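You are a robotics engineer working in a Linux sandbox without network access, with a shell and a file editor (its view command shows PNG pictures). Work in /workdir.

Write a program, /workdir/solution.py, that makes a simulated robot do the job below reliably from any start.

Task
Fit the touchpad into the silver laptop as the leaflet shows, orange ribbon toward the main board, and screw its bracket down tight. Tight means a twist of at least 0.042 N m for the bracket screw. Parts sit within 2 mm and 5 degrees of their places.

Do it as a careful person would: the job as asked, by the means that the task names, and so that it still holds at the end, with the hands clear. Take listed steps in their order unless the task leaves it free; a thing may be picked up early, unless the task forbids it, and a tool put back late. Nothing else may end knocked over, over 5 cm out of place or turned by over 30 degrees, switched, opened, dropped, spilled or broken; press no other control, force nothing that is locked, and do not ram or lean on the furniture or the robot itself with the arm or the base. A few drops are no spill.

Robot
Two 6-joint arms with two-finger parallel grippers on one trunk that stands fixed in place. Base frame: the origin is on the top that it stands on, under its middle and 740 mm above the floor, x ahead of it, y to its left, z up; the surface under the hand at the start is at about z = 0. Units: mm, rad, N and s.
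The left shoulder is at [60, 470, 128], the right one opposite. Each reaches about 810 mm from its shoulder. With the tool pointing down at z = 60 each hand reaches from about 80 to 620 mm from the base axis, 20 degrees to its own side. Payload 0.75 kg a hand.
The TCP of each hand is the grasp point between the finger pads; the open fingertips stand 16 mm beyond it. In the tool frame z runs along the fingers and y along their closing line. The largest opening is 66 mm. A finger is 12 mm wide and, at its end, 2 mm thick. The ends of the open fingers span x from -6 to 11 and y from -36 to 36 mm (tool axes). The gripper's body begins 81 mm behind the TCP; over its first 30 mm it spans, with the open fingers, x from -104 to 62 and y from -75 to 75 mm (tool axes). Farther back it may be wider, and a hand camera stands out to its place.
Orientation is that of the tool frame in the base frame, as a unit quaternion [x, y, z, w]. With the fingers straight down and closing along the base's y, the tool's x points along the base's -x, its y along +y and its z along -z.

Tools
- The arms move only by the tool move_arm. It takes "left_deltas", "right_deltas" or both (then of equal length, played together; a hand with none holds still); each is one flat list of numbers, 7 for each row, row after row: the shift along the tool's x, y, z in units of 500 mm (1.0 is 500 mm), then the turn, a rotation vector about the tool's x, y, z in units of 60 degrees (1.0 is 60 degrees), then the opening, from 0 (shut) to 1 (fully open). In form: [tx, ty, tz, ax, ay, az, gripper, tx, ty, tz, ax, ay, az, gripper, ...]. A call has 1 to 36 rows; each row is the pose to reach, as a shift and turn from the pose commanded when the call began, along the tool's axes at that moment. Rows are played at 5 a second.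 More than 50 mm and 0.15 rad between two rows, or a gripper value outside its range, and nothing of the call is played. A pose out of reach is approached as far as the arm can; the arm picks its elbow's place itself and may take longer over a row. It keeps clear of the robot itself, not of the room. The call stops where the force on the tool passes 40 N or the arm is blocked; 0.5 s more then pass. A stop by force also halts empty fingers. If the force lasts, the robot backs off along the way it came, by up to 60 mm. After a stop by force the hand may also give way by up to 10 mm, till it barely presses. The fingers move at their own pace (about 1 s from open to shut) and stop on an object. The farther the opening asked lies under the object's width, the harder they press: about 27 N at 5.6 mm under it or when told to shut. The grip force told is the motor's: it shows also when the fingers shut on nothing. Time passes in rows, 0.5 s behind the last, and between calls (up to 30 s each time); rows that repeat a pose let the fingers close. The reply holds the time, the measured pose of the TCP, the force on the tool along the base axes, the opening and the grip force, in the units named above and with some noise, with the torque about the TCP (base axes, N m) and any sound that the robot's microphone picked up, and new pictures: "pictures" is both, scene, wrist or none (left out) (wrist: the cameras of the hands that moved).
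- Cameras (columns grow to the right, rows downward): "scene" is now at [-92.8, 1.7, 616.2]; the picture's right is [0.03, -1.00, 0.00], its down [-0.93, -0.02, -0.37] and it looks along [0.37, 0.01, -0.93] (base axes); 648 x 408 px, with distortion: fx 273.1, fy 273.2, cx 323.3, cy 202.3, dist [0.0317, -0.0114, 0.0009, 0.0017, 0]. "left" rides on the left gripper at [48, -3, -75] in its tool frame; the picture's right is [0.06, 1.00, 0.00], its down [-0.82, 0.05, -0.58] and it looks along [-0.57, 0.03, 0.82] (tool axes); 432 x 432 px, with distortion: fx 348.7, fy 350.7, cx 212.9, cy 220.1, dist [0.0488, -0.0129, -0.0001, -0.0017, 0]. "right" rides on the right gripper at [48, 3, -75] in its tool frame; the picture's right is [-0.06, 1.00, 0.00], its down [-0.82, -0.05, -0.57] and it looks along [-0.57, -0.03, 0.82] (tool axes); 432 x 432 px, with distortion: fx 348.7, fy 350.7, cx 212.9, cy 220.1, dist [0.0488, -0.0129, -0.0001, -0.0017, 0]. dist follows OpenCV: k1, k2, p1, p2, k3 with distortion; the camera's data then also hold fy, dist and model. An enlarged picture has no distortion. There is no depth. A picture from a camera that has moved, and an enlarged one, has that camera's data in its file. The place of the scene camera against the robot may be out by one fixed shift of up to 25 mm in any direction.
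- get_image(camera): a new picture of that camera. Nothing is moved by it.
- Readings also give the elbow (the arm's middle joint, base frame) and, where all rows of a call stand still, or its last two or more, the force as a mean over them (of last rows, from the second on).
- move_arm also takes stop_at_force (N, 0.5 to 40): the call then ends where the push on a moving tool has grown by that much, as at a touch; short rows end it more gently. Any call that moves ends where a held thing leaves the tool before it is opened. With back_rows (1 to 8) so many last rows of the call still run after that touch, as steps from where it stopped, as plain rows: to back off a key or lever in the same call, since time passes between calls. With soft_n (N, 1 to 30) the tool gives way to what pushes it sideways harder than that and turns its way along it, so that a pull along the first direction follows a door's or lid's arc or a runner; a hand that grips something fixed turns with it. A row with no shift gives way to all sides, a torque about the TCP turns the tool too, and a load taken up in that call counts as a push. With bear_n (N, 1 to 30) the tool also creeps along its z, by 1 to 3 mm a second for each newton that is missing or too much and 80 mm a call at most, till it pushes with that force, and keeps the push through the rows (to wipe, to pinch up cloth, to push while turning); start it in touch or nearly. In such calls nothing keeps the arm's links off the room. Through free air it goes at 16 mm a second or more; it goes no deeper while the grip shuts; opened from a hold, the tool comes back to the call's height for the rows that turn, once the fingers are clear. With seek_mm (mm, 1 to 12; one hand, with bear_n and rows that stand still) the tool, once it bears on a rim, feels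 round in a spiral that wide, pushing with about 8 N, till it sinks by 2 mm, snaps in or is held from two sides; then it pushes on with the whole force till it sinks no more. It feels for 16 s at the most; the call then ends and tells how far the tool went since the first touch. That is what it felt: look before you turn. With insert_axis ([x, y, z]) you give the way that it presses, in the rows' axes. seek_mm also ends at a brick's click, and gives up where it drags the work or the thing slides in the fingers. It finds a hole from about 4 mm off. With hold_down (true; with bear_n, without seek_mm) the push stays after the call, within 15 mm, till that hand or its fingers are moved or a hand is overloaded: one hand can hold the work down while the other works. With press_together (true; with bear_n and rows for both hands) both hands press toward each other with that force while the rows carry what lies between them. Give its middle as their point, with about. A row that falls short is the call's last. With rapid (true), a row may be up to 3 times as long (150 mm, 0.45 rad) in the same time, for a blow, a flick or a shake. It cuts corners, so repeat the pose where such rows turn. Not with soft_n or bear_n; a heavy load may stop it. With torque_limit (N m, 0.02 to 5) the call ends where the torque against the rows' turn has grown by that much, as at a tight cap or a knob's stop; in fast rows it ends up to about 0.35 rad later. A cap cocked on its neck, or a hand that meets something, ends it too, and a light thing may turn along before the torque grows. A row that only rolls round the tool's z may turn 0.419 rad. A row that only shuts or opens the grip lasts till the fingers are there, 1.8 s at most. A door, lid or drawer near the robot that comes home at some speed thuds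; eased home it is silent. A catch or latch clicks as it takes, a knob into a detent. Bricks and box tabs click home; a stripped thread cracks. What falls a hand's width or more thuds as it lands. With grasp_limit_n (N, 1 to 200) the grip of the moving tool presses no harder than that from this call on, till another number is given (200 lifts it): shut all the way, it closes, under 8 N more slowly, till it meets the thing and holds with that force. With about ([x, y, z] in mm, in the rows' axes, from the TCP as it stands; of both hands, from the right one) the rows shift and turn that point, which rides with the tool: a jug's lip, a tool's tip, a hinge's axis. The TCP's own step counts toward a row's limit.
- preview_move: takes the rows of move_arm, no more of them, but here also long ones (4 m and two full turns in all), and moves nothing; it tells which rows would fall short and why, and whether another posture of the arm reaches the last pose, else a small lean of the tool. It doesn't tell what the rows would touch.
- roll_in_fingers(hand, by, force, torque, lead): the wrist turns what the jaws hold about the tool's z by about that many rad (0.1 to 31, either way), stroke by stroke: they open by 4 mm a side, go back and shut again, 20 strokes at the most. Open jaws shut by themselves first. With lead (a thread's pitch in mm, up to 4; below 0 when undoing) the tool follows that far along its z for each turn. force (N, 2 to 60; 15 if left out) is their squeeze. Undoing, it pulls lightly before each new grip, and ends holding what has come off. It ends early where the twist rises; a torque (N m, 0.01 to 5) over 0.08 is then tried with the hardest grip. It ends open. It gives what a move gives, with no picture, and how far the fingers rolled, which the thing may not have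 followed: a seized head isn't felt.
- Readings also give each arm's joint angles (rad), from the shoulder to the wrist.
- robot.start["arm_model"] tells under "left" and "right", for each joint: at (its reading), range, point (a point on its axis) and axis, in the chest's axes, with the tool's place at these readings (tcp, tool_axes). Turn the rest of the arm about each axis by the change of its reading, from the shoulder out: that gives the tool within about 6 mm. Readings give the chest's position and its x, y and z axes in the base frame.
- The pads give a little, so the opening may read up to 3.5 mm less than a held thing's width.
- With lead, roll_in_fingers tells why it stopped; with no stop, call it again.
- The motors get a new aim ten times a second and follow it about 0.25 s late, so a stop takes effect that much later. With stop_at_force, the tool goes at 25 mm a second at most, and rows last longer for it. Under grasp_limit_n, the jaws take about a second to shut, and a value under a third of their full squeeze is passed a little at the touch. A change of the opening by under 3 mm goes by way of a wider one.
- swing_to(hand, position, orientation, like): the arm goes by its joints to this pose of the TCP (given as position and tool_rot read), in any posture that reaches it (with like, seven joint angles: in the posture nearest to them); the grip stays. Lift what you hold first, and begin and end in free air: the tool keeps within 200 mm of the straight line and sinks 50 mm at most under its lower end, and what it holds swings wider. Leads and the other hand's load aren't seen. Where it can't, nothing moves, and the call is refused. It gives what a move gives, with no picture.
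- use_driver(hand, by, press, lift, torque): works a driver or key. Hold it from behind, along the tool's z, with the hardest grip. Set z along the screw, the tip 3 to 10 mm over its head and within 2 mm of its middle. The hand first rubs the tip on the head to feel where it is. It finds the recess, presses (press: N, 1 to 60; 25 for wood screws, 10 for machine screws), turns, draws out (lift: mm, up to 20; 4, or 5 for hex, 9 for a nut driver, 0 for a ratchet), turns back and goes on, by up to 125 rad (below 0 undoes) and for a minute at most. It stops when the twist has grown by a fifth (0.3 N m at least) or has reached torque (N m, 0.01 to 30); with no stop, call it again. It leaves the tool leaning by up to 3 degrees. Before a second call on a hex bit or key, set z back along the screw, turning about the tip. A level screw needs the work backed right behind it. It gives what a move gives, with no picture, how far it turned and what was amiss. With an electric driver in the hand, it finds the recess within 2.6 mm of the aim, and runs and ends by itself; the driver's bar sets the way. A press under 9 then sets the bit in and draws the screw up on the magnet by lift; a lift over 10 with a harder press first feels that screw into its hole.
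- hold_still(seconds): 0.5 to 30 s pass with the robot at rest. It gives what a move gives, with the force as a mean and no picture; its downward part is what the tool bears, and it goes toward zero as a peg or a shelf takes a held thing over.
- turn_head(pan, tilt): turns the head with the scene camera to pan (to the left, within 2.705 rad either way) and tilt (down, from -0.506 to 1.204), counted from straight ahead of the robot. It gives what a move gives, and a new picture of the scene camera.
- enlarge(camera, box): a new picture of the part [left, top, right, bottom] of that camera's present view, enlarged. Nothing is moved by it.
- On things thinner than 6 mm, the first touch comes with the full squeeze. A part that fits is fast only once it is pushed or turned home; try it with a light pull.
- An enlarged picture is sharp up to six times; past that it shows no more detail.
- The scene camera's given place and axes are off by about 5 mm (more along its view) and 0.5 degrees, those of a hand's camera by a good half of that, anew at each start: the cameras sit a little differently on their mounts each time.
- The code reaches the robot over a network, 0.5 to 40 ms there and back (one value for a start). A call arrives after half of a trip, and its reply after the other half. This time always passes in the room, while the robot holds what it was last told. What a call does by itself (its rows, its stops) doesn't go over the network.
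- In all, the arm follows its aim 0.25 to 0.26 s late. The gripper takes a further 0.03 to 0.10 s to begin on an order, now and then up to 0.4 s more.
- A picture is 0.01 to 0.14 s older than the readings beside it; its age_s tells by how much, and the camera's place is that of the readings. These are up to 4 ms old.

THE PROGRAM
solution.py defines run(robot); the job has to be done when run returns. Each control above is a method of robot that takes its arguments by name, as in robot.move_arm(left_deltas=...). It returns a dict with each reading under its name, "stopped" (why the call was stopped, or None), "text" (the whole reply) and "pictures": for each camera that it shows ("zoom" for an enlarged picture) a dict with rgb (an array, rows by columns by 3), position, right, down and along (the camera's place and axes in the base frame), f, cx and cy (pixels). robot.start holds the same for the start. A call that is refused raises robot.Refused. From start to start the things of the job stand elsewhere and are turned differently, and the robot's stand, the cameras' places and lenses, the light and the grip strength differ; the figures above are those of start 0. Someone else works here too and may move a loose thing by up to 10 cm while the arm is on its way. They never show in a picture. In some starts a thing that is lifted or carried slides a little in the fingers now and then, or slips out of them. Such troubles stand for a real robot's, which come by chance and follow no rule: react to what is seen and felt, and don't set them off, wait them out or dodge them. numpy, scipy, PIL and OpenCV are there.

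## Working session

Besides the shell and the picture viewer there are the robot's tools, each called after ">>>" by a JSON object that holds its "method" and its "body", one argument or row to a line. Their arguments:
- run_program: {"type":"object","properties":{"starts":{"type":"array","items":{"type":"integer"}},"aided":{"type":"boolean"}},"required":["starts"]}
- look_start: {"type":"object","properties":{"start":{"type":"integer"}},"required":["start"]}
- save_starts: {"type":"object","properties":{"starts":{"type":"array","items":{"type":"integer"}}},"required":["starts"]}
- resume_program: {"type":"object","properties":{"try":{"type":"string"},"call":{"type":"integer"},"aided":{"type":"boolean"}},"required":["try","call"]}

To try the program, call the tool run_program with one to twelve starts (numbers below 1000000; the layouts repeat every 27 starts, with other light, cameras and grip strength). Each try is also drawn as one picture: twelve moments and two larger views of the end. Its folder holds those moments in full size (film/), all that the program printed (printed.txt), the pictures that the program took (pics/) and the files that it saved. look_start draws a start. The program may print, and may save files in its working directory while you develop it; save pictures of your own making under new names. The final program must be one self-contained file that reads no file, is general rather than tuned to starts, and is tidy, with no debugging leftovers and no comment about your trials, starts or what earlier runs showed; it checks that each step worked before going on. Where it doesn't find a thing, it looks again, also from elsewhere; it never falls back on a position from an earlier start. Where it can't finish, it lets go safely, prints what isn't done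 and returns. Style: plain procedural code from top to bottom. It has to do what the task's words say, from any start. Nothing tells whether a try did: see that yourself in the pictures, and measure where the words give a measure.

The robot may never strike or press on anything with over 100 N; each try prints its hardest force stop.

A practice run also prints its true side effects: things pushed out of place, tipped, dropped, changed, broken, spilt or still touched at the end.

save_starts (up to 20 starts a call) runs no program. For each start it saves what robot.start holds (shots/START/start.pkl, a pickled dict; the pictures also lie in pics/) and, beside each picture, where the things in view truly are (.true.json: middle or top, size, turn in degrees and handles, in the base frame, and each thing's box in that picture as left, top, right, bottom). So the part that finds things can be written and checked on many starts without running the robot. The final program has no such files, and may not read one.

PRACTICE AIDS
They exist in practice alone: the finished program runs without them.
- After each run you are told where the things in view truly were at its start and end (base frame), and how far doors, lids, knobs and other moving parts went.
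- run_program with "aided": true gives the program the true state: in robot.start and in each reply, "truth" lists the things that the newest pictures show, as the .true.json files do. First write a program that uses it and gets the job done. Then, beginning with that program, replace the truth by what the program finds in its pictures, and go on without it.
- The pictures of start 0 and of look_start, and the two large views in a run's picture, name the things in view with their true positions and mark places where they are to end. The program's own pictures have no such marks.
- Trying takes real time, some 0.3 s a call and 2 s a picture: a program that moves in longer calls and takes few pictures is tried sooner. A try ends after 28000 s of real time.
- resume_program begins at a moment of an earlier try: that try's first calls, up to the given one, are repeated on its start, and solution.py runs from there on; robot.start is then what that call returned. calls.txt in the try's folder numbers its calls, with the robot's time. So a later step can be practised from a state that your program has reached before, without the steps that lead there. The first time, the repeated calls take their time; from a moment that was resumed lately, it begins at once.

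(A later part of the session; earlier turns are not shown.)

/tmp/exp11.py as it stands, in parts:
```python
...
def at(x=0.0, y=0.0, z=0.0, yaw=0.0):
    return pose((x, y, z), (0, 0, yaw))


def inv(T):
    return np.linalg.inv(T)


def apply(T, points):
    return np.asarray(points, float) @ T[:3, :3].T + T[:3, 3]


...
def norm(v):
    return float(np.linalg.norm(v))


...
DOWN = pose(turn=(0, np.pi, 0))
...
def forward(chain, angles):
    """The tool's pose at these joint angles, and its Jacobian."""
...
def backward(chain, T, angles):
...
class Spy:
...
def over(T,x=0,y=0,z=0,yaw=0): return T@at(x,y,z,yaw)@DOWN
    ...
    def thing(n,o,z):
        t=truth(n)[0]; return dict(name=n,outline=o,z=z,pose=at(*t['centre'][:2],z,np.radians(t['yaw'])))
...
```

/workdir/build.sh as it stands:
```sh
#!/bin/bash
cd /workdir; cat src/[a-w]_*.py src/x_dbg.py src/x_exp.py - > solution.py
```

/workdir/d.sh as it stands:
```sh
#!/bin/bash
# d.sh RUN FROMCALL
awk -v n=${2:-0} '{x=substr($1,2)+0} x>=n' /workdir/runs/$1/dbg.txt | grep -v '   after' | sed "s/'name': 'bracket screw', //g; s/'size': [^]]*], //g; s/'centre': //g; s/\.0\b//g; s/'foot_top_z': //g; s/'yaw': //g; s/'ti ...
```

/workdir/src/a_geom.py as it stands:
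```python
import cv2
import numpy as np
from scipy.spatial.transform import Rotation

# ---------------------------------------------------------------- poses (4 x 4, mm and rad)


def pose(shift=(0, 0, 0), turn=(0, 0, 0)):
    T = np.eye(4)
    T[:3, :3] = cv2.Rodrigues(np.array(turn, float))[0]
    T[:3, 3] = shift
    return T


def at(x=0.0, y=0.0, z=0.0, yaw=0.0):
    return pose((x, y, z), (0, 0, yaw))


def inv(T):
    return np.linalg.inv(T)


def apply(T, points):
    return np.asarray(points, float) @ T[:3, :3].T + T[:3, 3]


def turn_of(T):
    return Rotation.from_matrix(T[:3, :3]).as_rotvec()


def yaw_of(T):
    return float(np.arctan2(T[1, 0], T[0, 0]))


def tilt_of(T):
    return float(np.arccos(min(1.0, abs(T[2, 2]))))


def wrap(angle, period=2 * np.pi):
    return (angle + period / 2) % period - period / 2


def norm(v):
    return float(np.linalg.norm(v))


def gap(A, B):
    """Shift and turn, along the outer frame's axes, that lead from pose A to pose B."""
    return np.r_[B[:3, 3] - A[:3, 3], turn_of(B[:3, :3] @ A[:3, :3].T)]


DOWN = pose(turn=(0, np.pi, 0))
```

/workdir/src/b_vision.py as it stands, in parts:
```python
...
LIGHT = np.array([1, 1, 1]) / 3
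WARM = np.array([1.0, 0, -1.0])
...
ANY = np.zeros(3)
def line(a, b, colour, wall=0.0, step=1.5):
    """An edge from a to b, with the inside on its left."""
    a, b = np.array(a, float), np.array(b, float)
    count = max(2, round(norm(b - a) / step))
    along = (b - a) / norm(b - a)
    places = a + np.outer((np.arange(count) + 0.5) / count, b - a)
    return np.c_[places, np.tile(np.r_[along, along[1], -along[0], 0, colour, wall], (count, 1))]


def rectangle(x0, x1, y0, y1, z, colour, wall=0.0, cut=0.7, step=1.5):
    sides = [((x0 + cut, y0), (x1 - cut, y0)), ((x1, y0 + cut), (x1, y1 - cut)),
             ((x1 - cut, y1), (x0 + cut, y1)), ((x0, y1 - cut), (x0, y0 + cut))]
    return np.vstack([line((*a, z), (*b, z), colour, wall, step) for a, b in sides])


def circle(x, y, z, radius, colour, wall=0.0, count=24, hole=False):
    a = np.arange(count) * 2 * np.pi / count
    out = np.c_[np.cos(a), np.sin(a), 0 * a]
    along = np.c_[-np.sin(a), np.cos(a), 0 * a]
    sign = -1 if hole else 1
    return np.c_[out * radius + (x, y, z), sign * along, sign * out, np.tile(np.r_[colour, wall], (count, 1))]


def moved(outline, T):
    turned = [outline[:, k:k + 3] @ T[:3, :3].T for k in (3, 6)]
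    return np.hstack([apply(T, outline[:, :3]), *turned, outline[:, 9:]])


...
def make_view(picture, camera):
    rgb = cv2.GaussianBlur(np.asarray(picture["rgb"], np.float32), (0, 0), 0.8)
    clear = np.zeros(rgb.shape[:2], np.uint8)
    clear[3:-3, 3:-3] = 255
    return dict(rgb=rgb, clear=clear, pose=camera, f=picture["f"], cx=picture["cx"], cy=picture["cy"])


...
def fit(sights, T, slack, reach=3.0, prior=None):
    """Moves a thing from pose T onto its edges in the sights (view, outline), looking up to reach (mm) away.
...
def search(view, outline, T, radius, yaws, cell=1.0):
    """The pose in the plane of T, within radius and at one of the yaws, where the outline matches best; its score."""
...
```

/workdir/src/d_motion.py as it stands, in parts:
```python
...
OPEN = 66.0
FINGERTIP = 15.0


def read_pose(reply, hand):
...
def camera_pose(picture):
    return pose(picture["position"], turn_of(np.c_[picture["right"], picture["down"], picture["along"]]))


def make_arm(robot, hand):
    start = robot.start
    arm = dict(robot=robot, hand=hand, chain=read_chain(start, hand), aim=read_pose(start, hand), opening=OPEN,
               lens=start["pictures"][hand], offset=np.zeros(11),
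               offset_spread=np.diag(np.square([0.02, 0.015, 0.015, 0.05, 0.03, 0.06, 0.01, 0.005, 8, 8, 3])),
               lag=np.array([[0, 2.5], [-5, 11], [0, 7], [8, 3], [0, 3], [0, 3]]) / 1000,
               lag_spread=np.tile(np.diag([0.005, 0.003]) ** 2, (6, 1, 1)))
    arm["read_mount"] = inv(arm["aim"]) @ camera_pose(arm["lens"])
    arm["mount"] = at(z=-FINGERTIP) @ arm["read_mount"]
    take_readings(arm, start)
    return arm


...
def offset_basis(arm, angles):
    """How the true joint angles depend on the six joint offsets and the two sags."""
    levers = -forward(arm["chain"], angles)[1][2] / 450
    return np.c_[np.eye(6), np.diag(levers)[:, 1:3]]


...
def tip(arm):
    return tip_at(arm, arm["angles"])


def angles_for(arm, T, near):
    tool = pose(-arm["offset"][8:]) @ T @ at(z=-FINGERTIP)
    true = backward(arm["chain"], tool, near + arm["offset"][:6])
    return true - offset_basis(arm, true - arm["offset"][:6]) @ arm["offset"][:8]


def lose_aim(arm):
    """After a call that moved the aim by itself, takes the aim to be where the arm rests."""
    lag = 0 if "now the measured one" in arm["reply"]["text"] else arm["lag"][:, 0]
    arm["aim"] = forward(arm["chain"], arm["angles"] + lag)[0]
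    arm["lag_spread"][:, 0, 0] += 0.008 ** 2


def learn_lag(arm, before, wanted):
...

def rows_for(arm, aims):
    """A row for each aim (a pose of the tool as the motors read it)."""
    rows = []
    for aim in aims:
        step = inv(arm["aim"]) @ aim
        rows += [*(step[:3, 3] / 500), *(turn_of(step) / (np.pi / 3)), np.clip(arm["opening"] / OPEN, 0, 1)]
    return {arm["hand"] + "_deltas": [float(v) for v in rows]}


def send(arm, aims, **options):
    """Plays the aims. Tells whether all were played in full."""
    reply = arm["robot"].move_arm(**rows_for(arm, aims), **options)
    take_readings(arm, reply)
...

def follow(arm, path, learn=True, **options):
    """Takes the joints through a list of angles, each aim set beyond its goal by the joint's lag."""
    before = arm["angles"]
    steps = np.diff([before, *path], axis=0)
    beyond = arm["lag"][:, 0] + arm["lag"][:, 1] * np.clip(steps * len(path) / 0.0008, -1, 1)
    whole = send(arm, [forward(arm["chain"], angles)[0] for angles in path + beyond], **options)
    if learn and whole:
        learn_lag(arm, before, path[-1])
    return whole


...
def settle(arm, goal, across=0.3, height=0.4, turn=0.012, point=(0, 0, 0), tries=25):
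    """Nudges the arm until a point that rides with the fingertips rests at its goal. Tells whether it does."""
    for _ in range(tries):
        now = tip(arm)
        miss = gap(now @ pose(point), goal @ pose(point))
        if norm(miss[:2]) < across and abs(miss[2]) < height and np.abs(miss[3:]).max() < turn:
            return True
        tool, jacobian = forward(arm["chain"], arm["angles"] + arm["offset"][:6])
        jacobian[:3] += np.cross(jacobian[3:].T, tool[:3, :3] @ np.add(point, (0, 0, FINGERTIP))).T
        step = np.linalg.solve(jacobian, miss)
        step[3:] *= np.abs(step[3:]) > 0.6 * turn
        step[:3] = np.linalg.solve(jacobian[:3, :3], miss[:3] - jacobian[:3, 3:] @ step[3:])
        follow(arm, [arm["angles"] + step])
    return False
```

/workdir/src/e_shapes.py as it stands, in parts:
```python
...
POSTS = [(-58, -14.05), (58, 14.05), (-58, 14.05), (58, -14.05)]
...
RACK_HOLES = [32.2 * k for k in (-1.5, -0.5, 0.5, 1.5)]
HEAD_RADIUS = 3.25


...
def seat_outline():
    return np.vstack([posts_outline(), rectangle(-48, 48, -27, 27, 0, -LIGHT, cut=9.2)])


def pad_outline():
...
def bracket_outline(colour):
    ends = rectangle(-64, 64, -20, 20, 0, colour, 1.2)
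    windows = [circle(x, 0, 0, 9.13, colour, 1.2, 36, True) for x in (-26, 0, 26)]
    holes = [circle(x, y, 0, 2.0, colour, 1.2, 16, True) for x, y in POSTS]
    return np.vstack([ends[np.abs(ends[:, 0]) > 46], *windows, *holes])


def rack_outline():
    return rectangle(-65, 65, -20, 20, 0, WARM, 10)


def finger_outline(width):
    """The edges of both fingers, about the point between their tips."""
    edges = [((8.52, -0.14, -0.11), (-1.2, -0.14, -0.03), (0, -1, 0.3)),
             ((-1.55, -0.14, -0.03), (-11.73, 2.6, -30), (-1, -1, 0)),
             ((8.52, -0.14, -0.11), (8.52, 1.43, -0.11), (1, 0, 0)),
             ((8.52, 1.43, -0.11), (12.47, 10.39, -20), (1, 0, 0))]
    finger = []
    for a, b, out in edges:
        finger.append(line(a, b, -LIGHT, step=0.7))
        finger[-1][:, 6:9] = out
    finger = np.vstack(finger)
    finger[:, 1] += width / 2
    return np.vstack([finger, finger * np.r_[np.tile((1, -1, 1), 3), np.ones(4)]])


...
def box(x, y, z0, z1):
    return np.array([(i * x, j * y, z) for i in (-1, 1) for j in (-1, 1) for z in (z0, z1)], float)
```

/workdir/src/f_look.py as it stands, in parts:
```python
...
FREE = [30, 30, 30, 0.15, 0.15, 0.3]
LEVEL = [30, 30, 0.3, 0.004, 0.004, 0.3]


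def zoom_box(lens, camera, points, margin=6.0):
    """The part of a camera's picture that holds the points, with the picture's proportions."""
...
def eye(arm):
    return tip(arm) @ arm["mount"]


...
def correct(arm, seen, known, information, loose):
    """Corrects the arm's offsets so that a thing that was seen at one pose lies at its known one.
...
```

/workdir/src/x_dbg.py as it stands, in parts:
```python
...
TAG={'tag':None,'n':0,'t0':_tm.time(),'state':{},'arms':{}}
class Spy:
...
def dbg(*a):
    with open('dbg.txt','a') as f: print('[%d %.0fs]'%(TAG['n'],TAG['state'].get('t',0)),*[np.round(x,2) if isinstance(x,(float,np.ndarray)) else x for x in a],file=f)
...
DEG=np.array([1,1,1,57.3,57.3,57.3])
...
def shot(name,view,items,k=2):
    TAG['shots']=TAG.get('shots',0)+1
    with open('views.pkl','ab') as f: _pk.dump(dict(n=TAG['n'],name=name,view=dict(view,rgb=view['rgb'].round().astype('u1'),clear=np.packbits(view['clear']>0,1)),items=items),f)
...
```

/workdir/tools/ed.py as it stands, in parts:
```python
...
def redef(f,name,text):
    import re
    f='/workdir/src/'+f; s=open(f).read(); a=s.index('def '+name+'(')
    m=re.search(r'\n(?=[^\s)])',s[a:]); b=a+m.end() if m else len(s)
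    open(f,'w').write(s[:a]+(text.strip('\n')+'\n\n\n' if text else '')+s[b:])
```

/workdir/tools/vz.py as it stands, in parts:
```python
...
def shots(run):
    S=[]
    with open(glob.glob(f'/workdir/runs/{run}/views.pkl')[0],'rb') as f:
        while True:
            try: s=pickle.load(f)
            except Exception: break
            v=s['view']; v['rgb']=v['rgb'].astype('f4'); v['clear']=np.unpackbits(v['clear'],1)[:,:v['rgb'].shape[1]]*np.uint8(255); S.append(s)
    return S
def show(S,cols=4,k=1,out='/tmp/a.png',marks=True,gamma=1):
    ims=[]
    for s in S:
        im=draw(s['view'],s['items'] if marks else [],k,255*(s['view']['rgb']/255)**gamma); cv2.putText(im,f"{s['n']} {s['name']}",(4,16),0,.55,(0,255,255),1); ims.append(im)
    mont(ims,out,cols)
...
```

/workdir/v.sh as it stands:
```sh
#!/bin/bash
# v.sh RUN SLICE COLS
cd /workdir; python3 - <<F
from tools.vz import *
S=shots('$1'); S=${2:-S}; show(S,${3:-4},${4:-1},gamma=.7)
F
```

View /tmp/a.png

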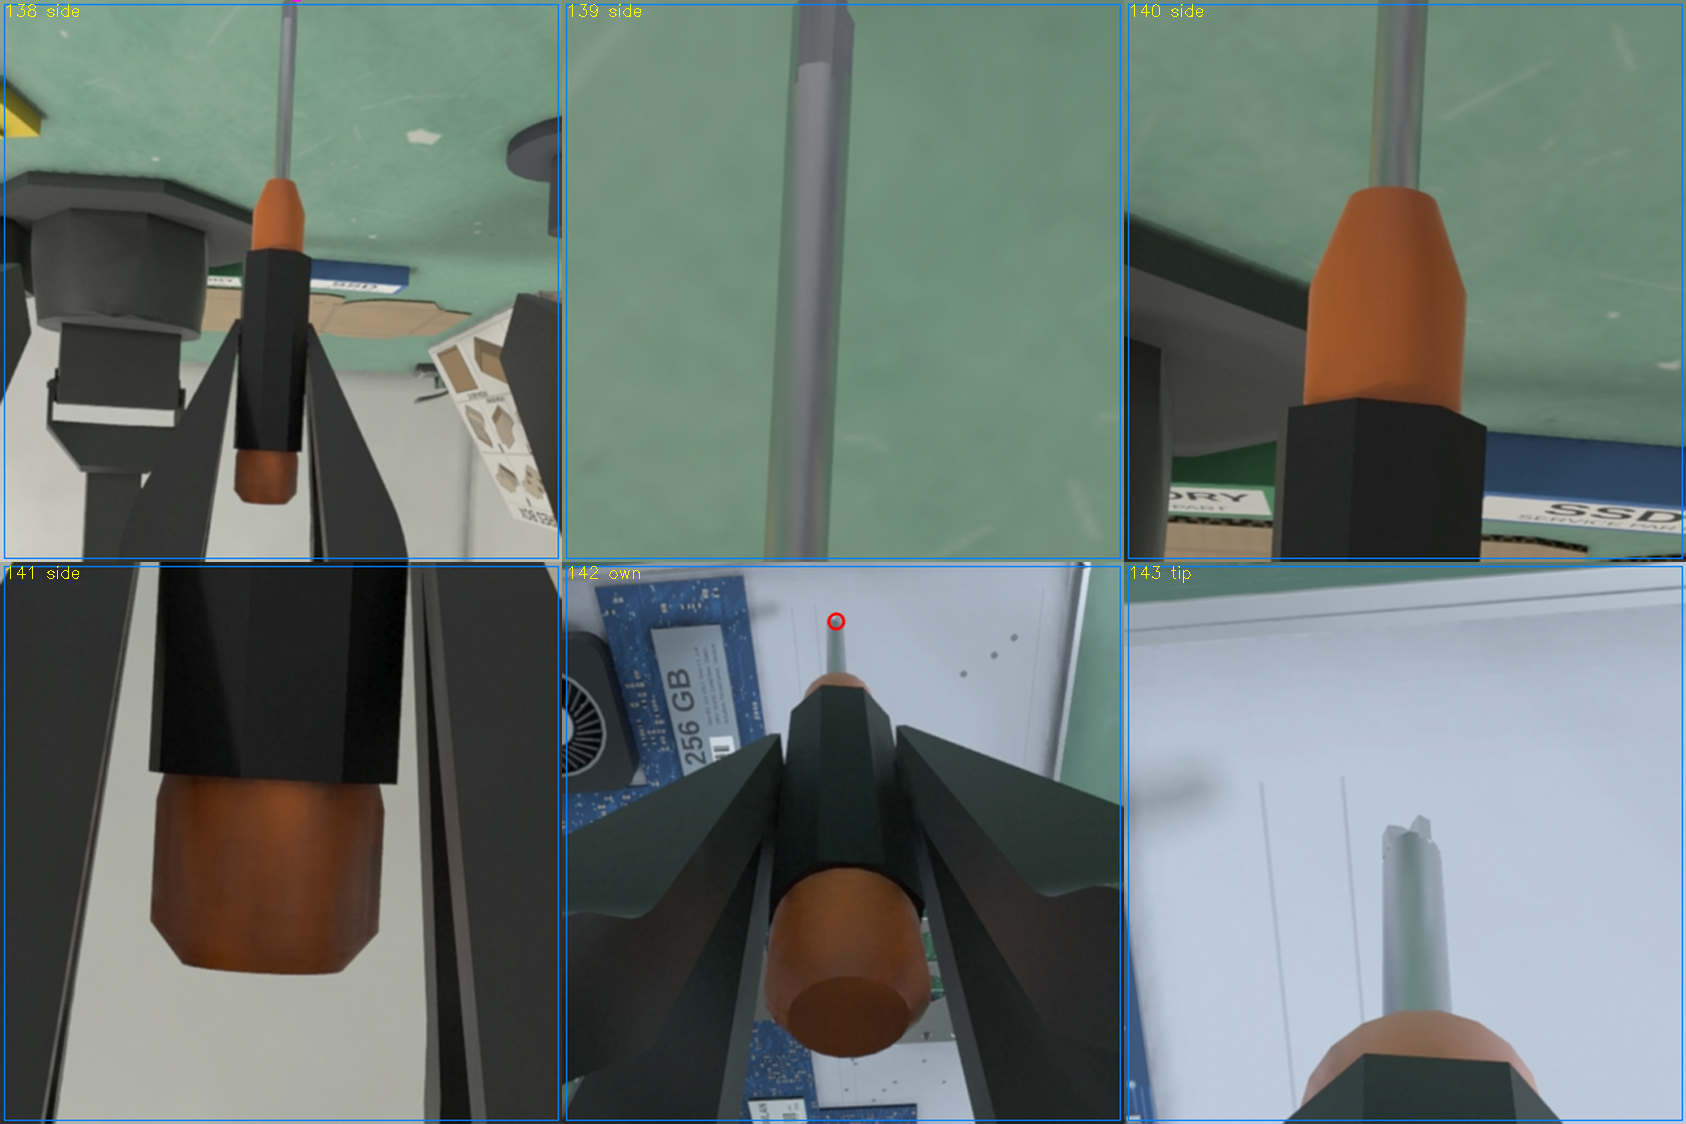

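```bash
cd /workdir; python3 - <<E
from tools.vz import *
S=shots('024_start0'); T=S[0]['items'][0][1]@DOWN
def bp(s,p,ox,oy,k=1.3):
    v=s['view']; px=((p[0]-ox+.5)/k-.5,(p[1]-oy+.5)/k-.5); C=inv(T)@v['pose']; ray=C[:3,:3]@((px[0]-v['cx'])/v['f'],(px[1]-v['cy'])/v['f'],1); n=np.r_[C[:2,3],0]
    return C[:3,3]-ray*(n@C[:3,3])/(n@ray)
for n,i,ox,oy,a,b in [('wing',1,562,0,(797,16),(853,18)),('shaft',1,562,0,(793,75),(853,78)),('c0',2,1124,0,(1351,200),(1436,203)),('c1',2,1124,0,(1309,287),(1466,292)),('h0',2,1124,0,(1288,408),(1486,428)),('h1',3,0,562,(149,771),(398,784)),('k0',3,0,562,(162,773),(377,783)),('k1',3,0,562,(156,800),(384,812)),('k2',3,0,562,(151,920),(378,932)),('k3',3,0,562,(182,963),(342,971))]:
    A,B=bp(S[i],a,ox,oy),bp(S[i],b,ox,oy); print(n,(A+B)/2,norm((A-B)[:2])/2)
print(apply(inv(T),S[0]['view']['pose'][:3,3]))
S=shots('022_start0'); T=at(139,28,9.3,-np.pi/2)@at(*POSTS[1],5.2)
for n,a,b in [('tip',(627,235),(641,235)),('wing',(616,246),(654,246)),('shaft',(615,283),(654,283)),('head0',(606,164),(663,164)),('head1',(605,188),(664,188)),('head2',(612,193),(657,193))]:
    A,B=bp(S[1],a,432,0,1),bp(S[1],b,432,0,1); print(n,(A+B)/2,norm((A-B)[:2])/2)
E
```

```text
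wing [-0.03   1.157  2.837] 1.9203219445548598
shaft [-0.027  1.065  6.927] 2.058951187568758
c0 [-0.024  0.915 50.277] 3.7323372169741105
c1 [-0.026  1.008 58.029] 6.891335390919596
h0 [-0.011  0.421 69.304] 8.722524043367448
h1 [ -0.012   0.479 121.624] 9.17673814597533
k0 [ -0.02    0.771 121.677] 7.921122379955569
k1 [ -0.016   0.619 123.732] 8.40259646498314
k2 [ -0.014   0.529 132.571] 8.36427822829532
k3 [ -0.014   0.545 135.593] 5.894200373243523
[185.075   4.765 117.5  ]
tip [ 0.02  -1.59  10.703] 0.8019065109935403
wing [ 0.018 -1.419 12.008] 2.174822930101427
shaft [ 0.017 -1.287 16.406] 2.2257612364550887
head0 [ 0.024 -1.898  2.183] 3.2827027656068872
head1 [ 0.023 -1.774  5.072] 3.391647138285559
head2 [ 0.022 -1.748  5.673] 2.585860378639213
```

```bash
cd /workdir; sed -n '/^def run/,$p' runs/015_start0/solution.py; ./d.sh 015_start0 80 230 | head -30;  ./v.sh 015_start0 "[s for s in S if s['name'] in ('screw rack','head','gripped','lifted','over','side','above','h0','h-1.5','h-3','in')][:12]" 4 .9
```

```text
def run(robot):
    robot=Spy(robot)
    A,B,T=begin(robot); seat,rack=T['seat'],T['rack']
    x,y=POSTS[1]; hole=seat['pose']@at(x,y,5.75)
    move(B,over(hole,35,0,15,np.pi)); v=look(B,apply(hole,box(8,8,0,0))); shot('hole',v,[(seat['outline'],seat['pose'])])
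    v=look(B,apply(hole@at(y=-14),box(22,22,0,0))); shot('hole',v,[(seat['outline'],seat['pose'])])
    rack['outline']=np.vstack([rack_outline()]+[circle(x,0,7.67,3.24,-LIGHT,4) for x in RACK_HOLES])
    move(B,over(hole,35,0,90,np.pi)); assert move(B,over(rack['pose'],0,0,90,np.pi)); assert sight(B,rack,look(B),20,.1)
    B['opening']=16
    sc=lambda:rack['pose']@at(RACK_HOLES[0],0,7.67)
    head=circle(0,0,0,3.24,-LIGHT,4,48)
    for h in (25,6,-3.3):
        g=over(sc(),0.3,0,h,np.pi); assert move(B,g,100 if h>20 else 30)
        if h<0: dbg(settle(B,g),where(B,g))
        v=look(B,apply(sc(),box(12,12,0,0))); H,sh,_=fit([(v,head)],sc(),[5,5,.1,.001,.001,.001],2); shot('head',v,[(head,H)]); dbg('head',sh,gap(np.eye(4),inv(sc())@H)[:3],truth('bracket screw'))
        rack['pose']=pose(gap(sc(),H)[:3])@rack['pose']
    g=over(sc(),0.3,0,-3.3,np.pi); dbg(settle(B,g),where(B,g))
    grip(B,0); dbg(where(B,g))
    held=inv(tip(B))@sc()
    near=lambda n:shot(n,look(B,apply(tip(B),box(12,12,0,0))),[(head,tip(B)@held)])
    near('gripped'); move(B,at(z=12)@g,20); near('lifted'); dbg(B['width'],notes(B['reply']),truth('bracket screw'))
    move(B,at(z=80)@g); move(B,over(hole,0,0,80,np.pi)); move(B,over(hole,0,0,10,np.pi)); near('over')
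    held[1,3]=0; dbg('held',held[:3,3],truth('bracket screw'))
    move(A,over(hole,-140,0,60,0,-.8)); side=lambda n:shot(n,look(A,apply(hole,box(12,12,0,12))),[])
    side('side')
    G=lambda h:over(hole,held[0,3],0,h+7.67+held[2,3],np.pi)
    dbg(settle(B,G(1.5)),where(B,G(0))); side('above')
    for h in (0,-1.5,-3):
        move(B,G(h),5); dbg(h,where(B,G(0)),B['force'],truth('bracket screw')); side('h%g'%h)
    near('in')
    for i in range(2):
        r=robot.roll_in_fingers(hand='right',by=8,force=10,torque=0.03,lead=0.5); take_readings(B,r); lose_aim(B); B['opening']=B['width']
        dbg('roll',notes(r),where(B,G(0)),B['force'],B['width']); side('rolled'); near('rolled'); dbg(truth('bracket screw'))
    move(B,at(z=30)@tip(B),40); side('left'); dbg(truth('bracket screw'))
    move(B,over(hole,35,0,15,np.pi)); v=look(B,apply(hole,box(8,8,0,0))); shot('hole',v,[(seat['outline'],seat['pose'])])
[81 91s] sight seat 0.67 0.87 [-0.59 0.75 -0.42 -0.17 0.03 0.07]
[87 97s] sight screw rack 0.61 1 [-1.53 0.7 -1.35 -0.28 -0.02 0.33]
[89 99s] head 0.82 [0.21 0.91 0.01] [{[3, -190, 14], -77, 0, [10, 18]}]
[91 100s] head 0.81 [0.23 0.33 0.01] [{[3, -190, 14], -77, 0, [10, 18]}]
[96 105s] True [ 0.02 -0.13 0. 0.26 0.1 -0.09]
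[97 105s] head 0.89 [ 0.14 -0.14 -0. ] [{[3, -190, 14], -77, 0, [10, 18]}]
[102 108s] True [-0.05 -0.13 -0.09 0.21 -0.12 -0.01]
[103 109s] grip 0 5.9 27.2 [] [ 0.5 -4.1 0.3]
[103 109s] [-0.71 0.07 0.76 -0.23 0.1 -0.09]
[106 111s] 5.9 [] [{[4, -191, 27], -77, 0, [23, 31]}]
[110 117s] held [ 0.42 0. -4.06] [{[153, -29, 27], -90, 1, [23, 31]}]
[125 129s] True [-0.16 0.21 -1.25 0.09 0. 0.11]
[127 130s] 0 [ 0.02 -0.22 0.55 0.09 -0.02 0.01] [-0.6 1.2 3.9] [{[153, -28, 19], -89, 2, [14, 23]}]
[129 131s] -1.5 [-0.16 -0.19 1.96 0.01 0.03 0.06] [-1.4 -3. 3.3] [{[153, -28, 17], -89, 0, [13, 21]}]
[131 132s] -3 [-0.16 -0.19 1.96 0.01 0.03 0.06] [-0.1 0.2 7.1] [{[153, -28, 17], -89, 0, [13, 21]}]
[134 166s] roll ['fingers rolled: 3.56', 'strokes: 5', 'stopped: the arm has no room for the strokes'] [ 0.19 -0.43 3.2 0.18 1.66 160.13] [ 2.4 10.2 0.1] 6.1
[136 166s] [{[153, -28, 17], 89, 0, [13, 21]}]
[137 199s] roll ['fingers rolled: 0.035', 'strokes: 3', 'stopped: the arm has no room for the strokes'] [ 0.27 0.1 3.33 -0.56 -2.69 -168.94] [-0.6 -1.2 -0.4] 6.3
[139 199s] [{[153, -28, 17], 92, 0, [13, 21]}]
[141 201s] [{[153, -28, 17], 92, 0, [13, 21]}]
```

View /tmp/a.png

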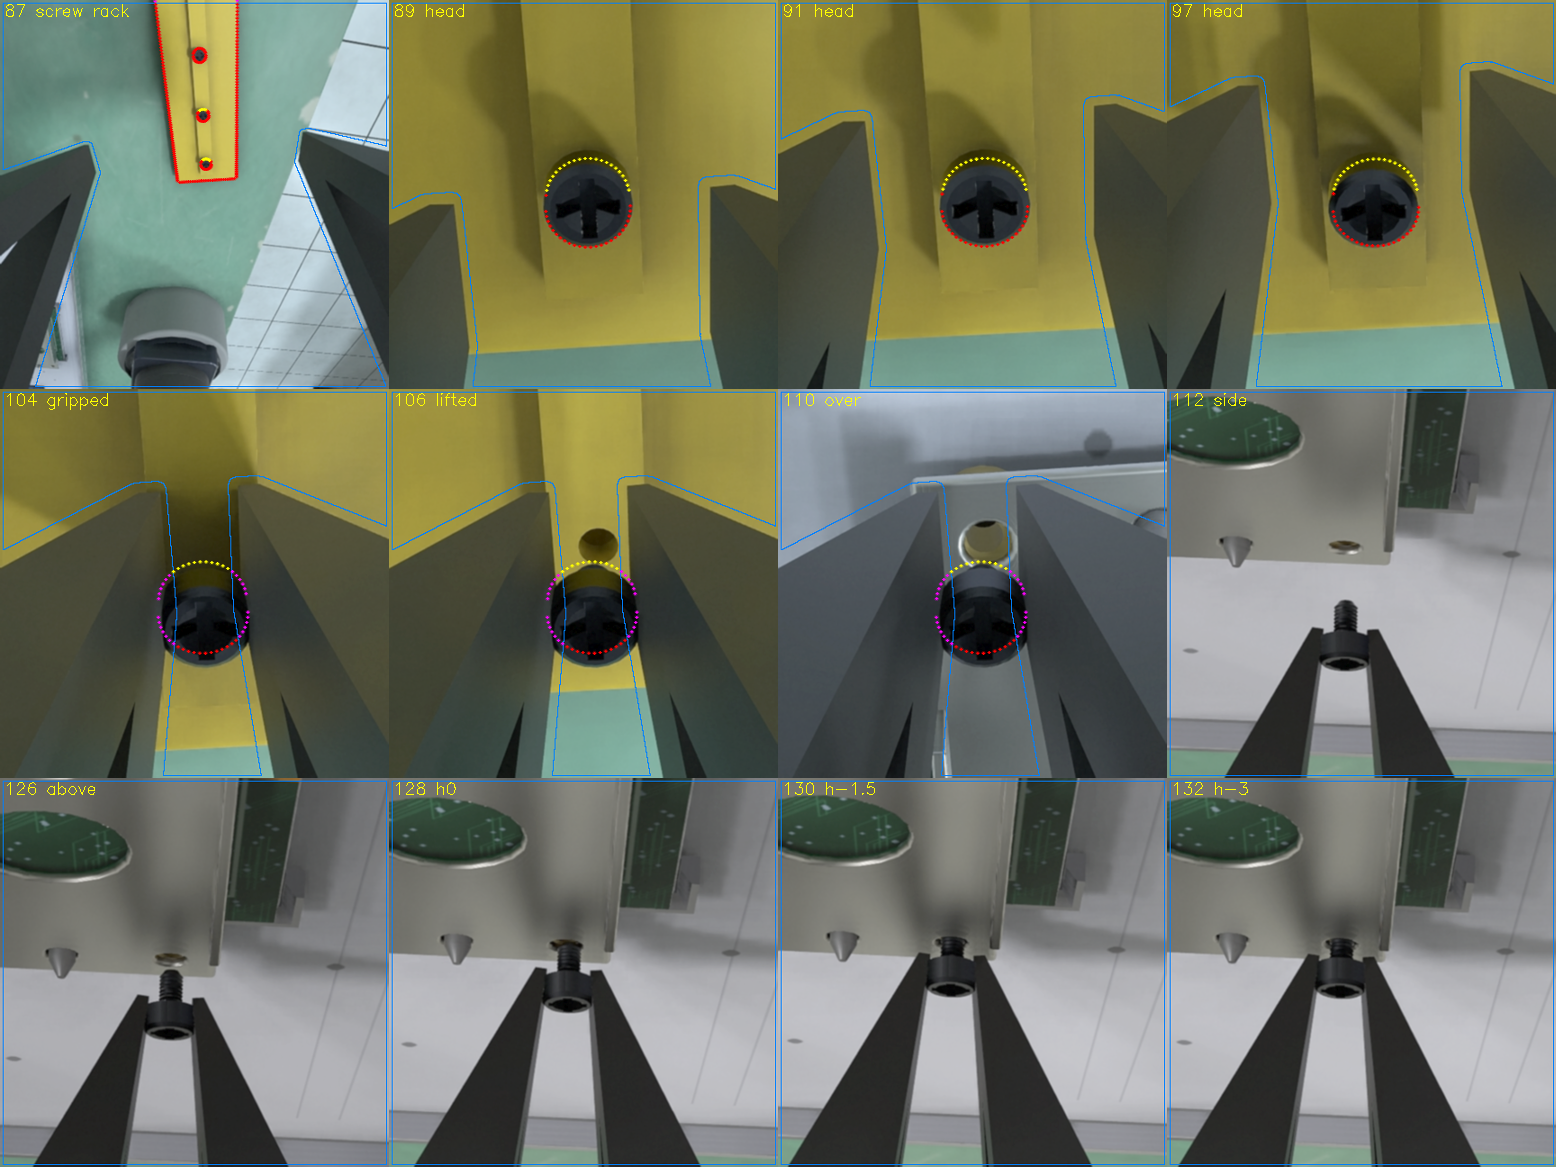

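```bash
cd /workdir; python3 - <<E
from tools.vz import *
S=[s for s in shots('015_start0') if s['name']=='screw rack']+[s for s in shots('020_start0') if s['name']=='all']+[s for s in shots('018_start0') if s['name']=='hand']
for s in S: s['items']=[(np.vstack([circle(0,0,0,40,ANY,0,40),circle(0,0,40,40,ANY,0,40)]+[rectangle(-20,20,-20,20,z,ANY,step=4) for z in (40,100,160)]),np.eye(4))]
show(S,3,1.2,gamma=.6)
E
```

```text
(no output)
```

View /tmp/a.png

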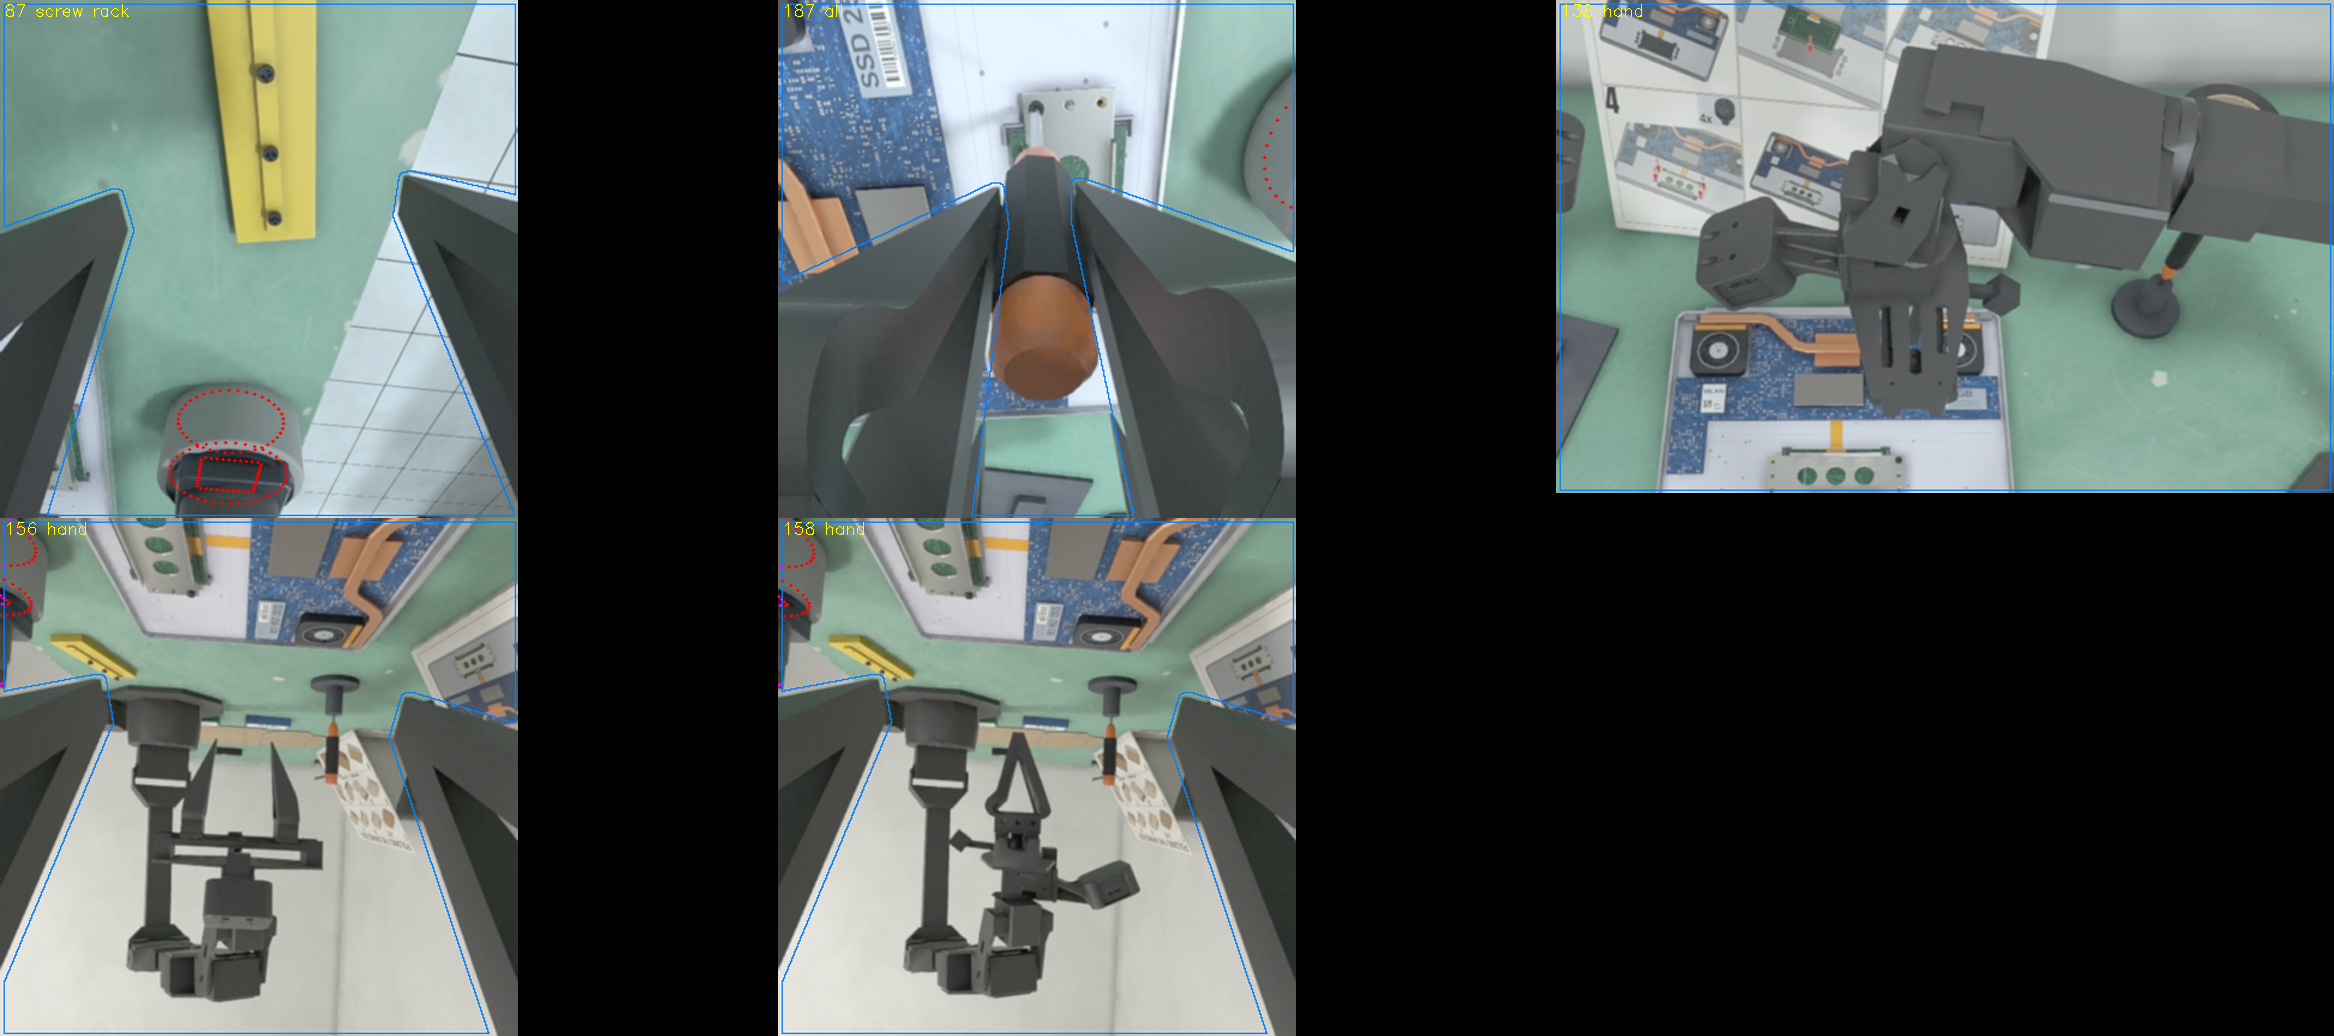

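```bash
cd /workdir; mkdir -p old; cp -r src old/src1; python3 - <<'E'
from tools.ed import *
sub('a_geom.py','''from scipy.spatial.transform import Rotation
''','''from scipy.spatial.transform import Rotation


class Stuck(Exception):
    """The job can't go on; the text tells why."""

''','''DOWN = pose(turn=(0, np.pi, 0))
''','''def over(T, x=0.0, y=0.0, z=0.0, yaw=0.0, lean=0.0):
    """The pose of a hand that points down at a place given in the frame T."""
    return T @ at(x, y, z, yaw) @ pose(turn=(0, np.pi + lean, 0))


def level(T, z):
    return at(T[0, 3], T[1, 3], z, yaw_of(T))


def apart(A, B):
    """The distance between two poses as seen from above."""
    return norm((B - A)[:2, 3])
''')
sub('b_vision.py','''def moved(outline, T):''','''def silhouette(corners, eye, colour, step=1.0):
    """The outline that a convex body shows to an eye."""
    middle = corners.mean(0)
    rays = (corners - eye) @ np.linalg.svd([middle - eye])[2].T
    hull = corners[cv2.convexHull((rays[:, 1:] / rays[:, :1]).astype(np.float32), returnPoints=False)[:, 0]]
    outline = np.vstack([line(a, b, colour, step=step) for a, b in zip(hull, np.roll(hull, 1, 0))])
    outline[:, 6:9] = outline[:, :3] - middle
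    return outline


def unhidden(outline, eye, profile):
    """The part of an outline that a round body on the z axis, given as (height, radius) pairs, leaves in sight."""
    rays = outline[:, :3] + np.linspace(0, 1, 100)[:, None, None] * (eye - outline[:, :3])
    radius = np.interp(rays[..., 2], *np.transpose(profile), left=0, right=0)
    return outline[(np.hypot(rays[..., 0], rays[..., 1]) > radius).all(0)]


def moved(outline, T):''','''count = max(2, round(norm(b - a) / step))''','''count = max(1, round(norm(b - a) / step))''')
sub('d_motion.py','''    true = backward(arm["chain"], tool, near + arm["offset"][:6])
    return true - offset_basis(arm, true - arm["offset"][:6]) @ arm["offset"][:8]
''','''    true = backward(arm["chain"], tool, near + arm["offset"][:6])
    angles = true - offset_basis(arm, true - arm["offset"][:6]) @ arm["offset"][:8]
    angles[5] = np.clip(wrap(angles[5]), -ROLL_LIMIT, ROLL_LIMIT)
    return angles


def bearing(arm, T):
    """The direction from the shoulder to a pose: the yaw that the hand has there when its wrist is not rolled."""
    x, y = T[:2, 3] - arm["chain"]["points"][0, :2]
    return float(np.arctan2(y, x))
''','''FINGERTIP = 15.0
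''','''FINGERTIP = 15.0
ROLL_LIMIT = 3.0
''','''0.01, 0.005, 8, 8, 3]''','''0.01, 0.005, 20, 20, 3]''')
redef('d_motion.py','rows_for','''
def rows_for(arm, aims):
    """A row for each aim (a pose of the tool as the motors read it)."""
    rows, turn = [], np.zeros(3)
    for aim in aims:
        step = inv(arm["aim"]) @ aim
        short = turn_of(step)
        long = short - 2 * np.pi * short / (norm(short) + 1e-9)
        turn = long if norm(short) > 0.3 and norm(long - turn) < norm(short - turn) else short
        rows += [*(step[:3, 3] / 500), *(turn / (np.pi / 3)), np.clip(arm["opening"] / OPEN, 0, 1)]
    return {arm["hand"] + "_deltas": [float(v) for v in rows]}
''')
redef('d_motion.py','move','''
def line_of_poses(arm, start, goal, speed):
    """A pose for each row of a straight move at up to speed (mm/s). The wrist rolls the way that it has room."""
    roll = angles_for(arm, goal, arm["angles"])[5] - angles_for(arm, start, arm["angles"])[5]
    way = gap(start, goal @ at(yaw=-roll))
    turn = max(norm(way[3:] + roll * T[:3, 2]) for T in (start, goal))
    count = int(np.ceil(1.5 * max(norm(way[:3]) / (speed * 0.2), turn / 0.12, 0.1)))
    parts = np.arange(1, count + 1) / count
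    return [pose(start[:3, 3] + part * way[:3], turn_of(pose(turn=part * way[3:]) @ start)) @ at(yaw=part * roll)
            for part in parts ** 2 * (3 - 2 * parts)]


def move(arm, goal, speed=150.0, **options):
    """Takes the fingertips to a pose along a straight line. Tells whether nothing stopped them."""
    path = [arm["angles"]]
    for T in line_of_poses(arm, tip(arm), goal, speed):
        path.append(angles_for(arm, T, path[-1]))
    return all(follow(arm, piece, **options) for piece in np.array_split(path[1:], (len(path) + 34) // 36))
''')
redef('d_motion.py','follow','''
def follow(arm, path, **options):
    """Takes the joints through a list of angles, each aim set beyond its goal by the joint's lag."""
    before = arm["angles"]
    steps = np.diff([before, *path], axis=0)
    beyond = arm["lag"][:, 0] + arm["lag"][:, 1] * np.clip(steps * len(path) / 0.0008, -1, 1)
    learn = options.pop("learn", True)
    whole = send(arm, [forward(arm["chain"], angles)[0] for angles in path + beyond], **options)
    if learn and whole:
        learn_lag(arm, before, path[-1])
    return whole
''')
sub('d_motion.py','''def follow(arm, path, **options):''','''def follow(arm, path, learn=True, **options):''','''    learn = options.pop("learn", True)
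''','','''        follow(arm, [arm["angles"] + step])
    return False
''','''        if not follow(arm, [arm["angles"] + step * min(1, 0.04 / norm(step))]):
            break
    return False


def grip(arm, opening):
    arm["opening"] = opening
    send(arm, [arm["aim"]] * 2)


def roll(arm, angle, step=0.41, **options):
    """Rolls the wrist's last joint to an angle, by step in each row. Tells whether it got there."""
    turn = np.clip(angle - arm["angles"][5], -35 * step, 35 * step)
    count = int(abs(turn) / step) + 1
    return send(arm, [arm["aim"] @ at(yaw=turn * (k + 1) / count) for k in range(count)], **options)
''')
sub('e_shapes.py','''HEAD_RADIUS = 3.25
''','''
# Round bodies, as (height, radius) pairs.
HEAD = [(-3.8, 3.27), (-0.7, 3.27), (0, 2.6)]
CAP = [(-14, 8.0), (-12, 8.5), (-3, 8.5), (0, 6.0)]
HANDLE = [(-67, 9.7), (-14, 9.7)]
COLLAR = [(-86, 3.8), (-78, 6.95), (-67, 6.95)]
SHAFT = [(-136, 0.8), (-134.7, 2.15), (-86, 2.15)]
FOOT = [(-8, 33.7), (0, 33.7)]
TUBE = [(0, 12), (38, 12)]


def round_body(profile, count=32):
    return np.vstack([circle(0, 0, z, radius, ANY, count=count)[:, :3] for z, radius in profile])
''','''def finger_outline(width):''','''def head_outline(eye):
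    return silhouette(round_body(HEAD, 48), eye, -LIGHT, 0.5)


def driver_outline(eye):
    collar = unhidden(silhouette(round_body(COLLAR, 64), eye, WARM), eye, HANDLE)
    return np.vstack([silhouette(round_body(CAP, 48), eye, WARM), collar])


def stand_outline(eye):
    return unhidden(silhouette(round_body(FOOT, 64), eye, -LIGHT, 3), eye, TUBE + [(136, 12)])


def finger_outline(width):''')
redef('f_look.py','level','')
redef('f_look.py','sight','''
def outline_in(view, thing, T):
    """A thing's outline; that of a round thing depends on where it is seen from."""
    outline = thing["outline"]
    return outline(apply(inv(T), view["pose"][:3, 3])) if callable(outline) else outline


def yaws_within(turn, step):
    return np.linspace(-turn, turn, 2 * round(turn / step) + 1)


def locate(thing, view, radius=0.0, turn=0.0, slack=None):
    """Finds a thing in a view, within a radius and turn of its pose. Keeps the new pose and tells if it is there."""
    T = thing["pose"]
    score = 0  # DBG
    if radius:
        yaws = yaws_within(min(turn, thing["turn"]), 0.06)
        T, score = search(view, outline_in(view, thing, T), T, radius, yaws, thing["cell"] * (1.5 if radius > 10 else 1))
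    prior = T
    for reach in (5, 2):
        sights = [(view, outline_in(view, thing, T))]
        T, share, information = fit(sights, T, slack or thing["slack"], reach * thing["cell"], prior)
    dbg('locate', thing['name'], score, share, gap(thing['pose'], T) * DEG, '@', T[:3, 3]); shot(thing['name'], view, [(sights[0][1], T)])  # DBG
    if share > 0.6:
        thing.update(pose=T, information=information)
    return share > 0.6


def sight(arm, thing, view, radius=4.0, turn=0.0, loose=True):
    """Locates a thing that lies level at a known height, and corrects the arm's offsets by it."""
    known = thing["pose"]
    if not locate(thing, view, radius, turn, FREE):
        return False
    for _ in range(1 if loose else 2):
        seen = thing["pose"]
        change = correct(arm, seen, level(seen, thing["z"]) if loose else known, thing["information"], loose)
        view["pose"], thing["pose"] = change @ view["pose"], change @ seen
    T = fit([(view, thing["outline"])], thing["pose"], LEVEL, 1, level(thing["pose"], thing["z"]))[0]
    dbg('   after', gap(thing['pose'], T) * DEG, arm['offset'][:8] * 57.3, arm['offset'][8:])  # DBG
    thing["pose"] = level(T, thing["z"]) if loose else known
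    return True
''')
open('src/g_find.py','w').write('''# ---------------------------------------------------------------- finding things on the table


def make_thing(name, outline, z, side, turn=np.pi, cell=1.0, slack=FREE):
    """A thing whose origin stands z above the table and that looks the same after twice the turn.

    Until it is found, its pose only tells on which side of the table the search begins."""
    return dict(name=name, outline=outline, z=z, pose=at(170, 300 * side, z), turn=turn, cell=cell, slack=slack)


def scene_view(robot, head, points):
    picture = robot.enlarge(camera="scene", box=zoom_box(head, camera_pose(head), points))["pictures"]["zoom"]
    return make_view(picture, camera_pose(picture))


def survey(robot, thing):
    """Searches the table tile by tile with the head's camera. Gives a close view of the thing, or None."""
    tiles = [at(x, y, thing["z"]) for x in (90, 310) for y in (-480, -240, 0, 240, 480)]
    tiles.sort(key=lambda tile: apart(tile, thing["pose"]))
    for pan in (0, 0.5, -0.5):
        head = robot.turn_head(pan=pan, tilt=1.2)["pictures"]["scene"]
        for tile in tiles:
            view = scene_view(robot, head, apply(tile, box(190, 190, 0, 0)))
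            T, score = search(view, outline_in(view, thing, tile), tile, 130, yaws_within(thing["turn"], 0.09), 2.0)
            dbg('tile', thing['name'], tile[:2, 3], score, T[:2, 3], yaw_of(T) * 57.3); shot('tile ' + thing['name'], view, [(outline_in(view, thing, T), T)])  # DBG
            if score < 0.25:
                continue
            view = scene_view(robot, head, apply(T, outline_in(view, thing, T)[:, :3]))
            found = dict(thing, pose=T)
            if locate(found, view, 5, 0.1, FROM_AFAR):
                thing["pose"] = level(found["pose"], thing["z"])
                return view
    return None


''')
sub('f_look.py','''LEVEL = [30, 30, 0.3, 0.004, 0.004, 0.3]
''','''LEVEL = [30, 30, 0.3, 0.004, 0.004, 0.3]
UPRIGHT = [30, 30, 5, 0.015, 0.015, 0.001]
FROM_AFAR = [30, 30, 10, 0.01, 0.01, 0.3]
''')
E
git init -q . 2>/dev/null; cat > src/x_exp.py <<'E'
import re
def notes(l):
    return [x for x in l.get('text','').split('\n') if not re.match(r'(t:|left_|right_|chest|head pan|left joints allow|right joints allow)',x) and x.strip()]
def tr(*names):
    return ' '.join('%s:%s y%d t%d'%(t['name'].split()[-1],[round(v) for v in t['centre']],t['yaw'],t['tilt']) for n in names for t in TAG.get('truth',[]) if t['name'].endswith(n))
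E
./build.sh <<'E'
def run(robot):
    robot=Spy(robot)
    A,B=make_arm(robot,'left'),make_arm(robot,'right')
    for a,s in ((A,1),(B,-1)): dbg(move(a,over(at(290,300*s,260),yaw=-.6*s)),notes(a['reply']))
    for t in (make_thing('laptop',seat_outline(),9.3,0),make_thing('touchpad',pad_outline(),16,1),make_thing('bracket',bracket_outline(LIGHT),13.2,1,np.pi/2),make_thing('rack',rack_outline(),10,-1,np.pi/2),make_thing('stand',stand_outline,8,-1,0,slack=UPRIGHT)):
        ok=survey(robot,t); dbg('RESULT',ok is not None,t['pose'][:2,3],yaw_of(t['pose'])*57.3,tr(t['name']),_tm.time()-TAG['t0'])
E
```

```text
(no output)
```

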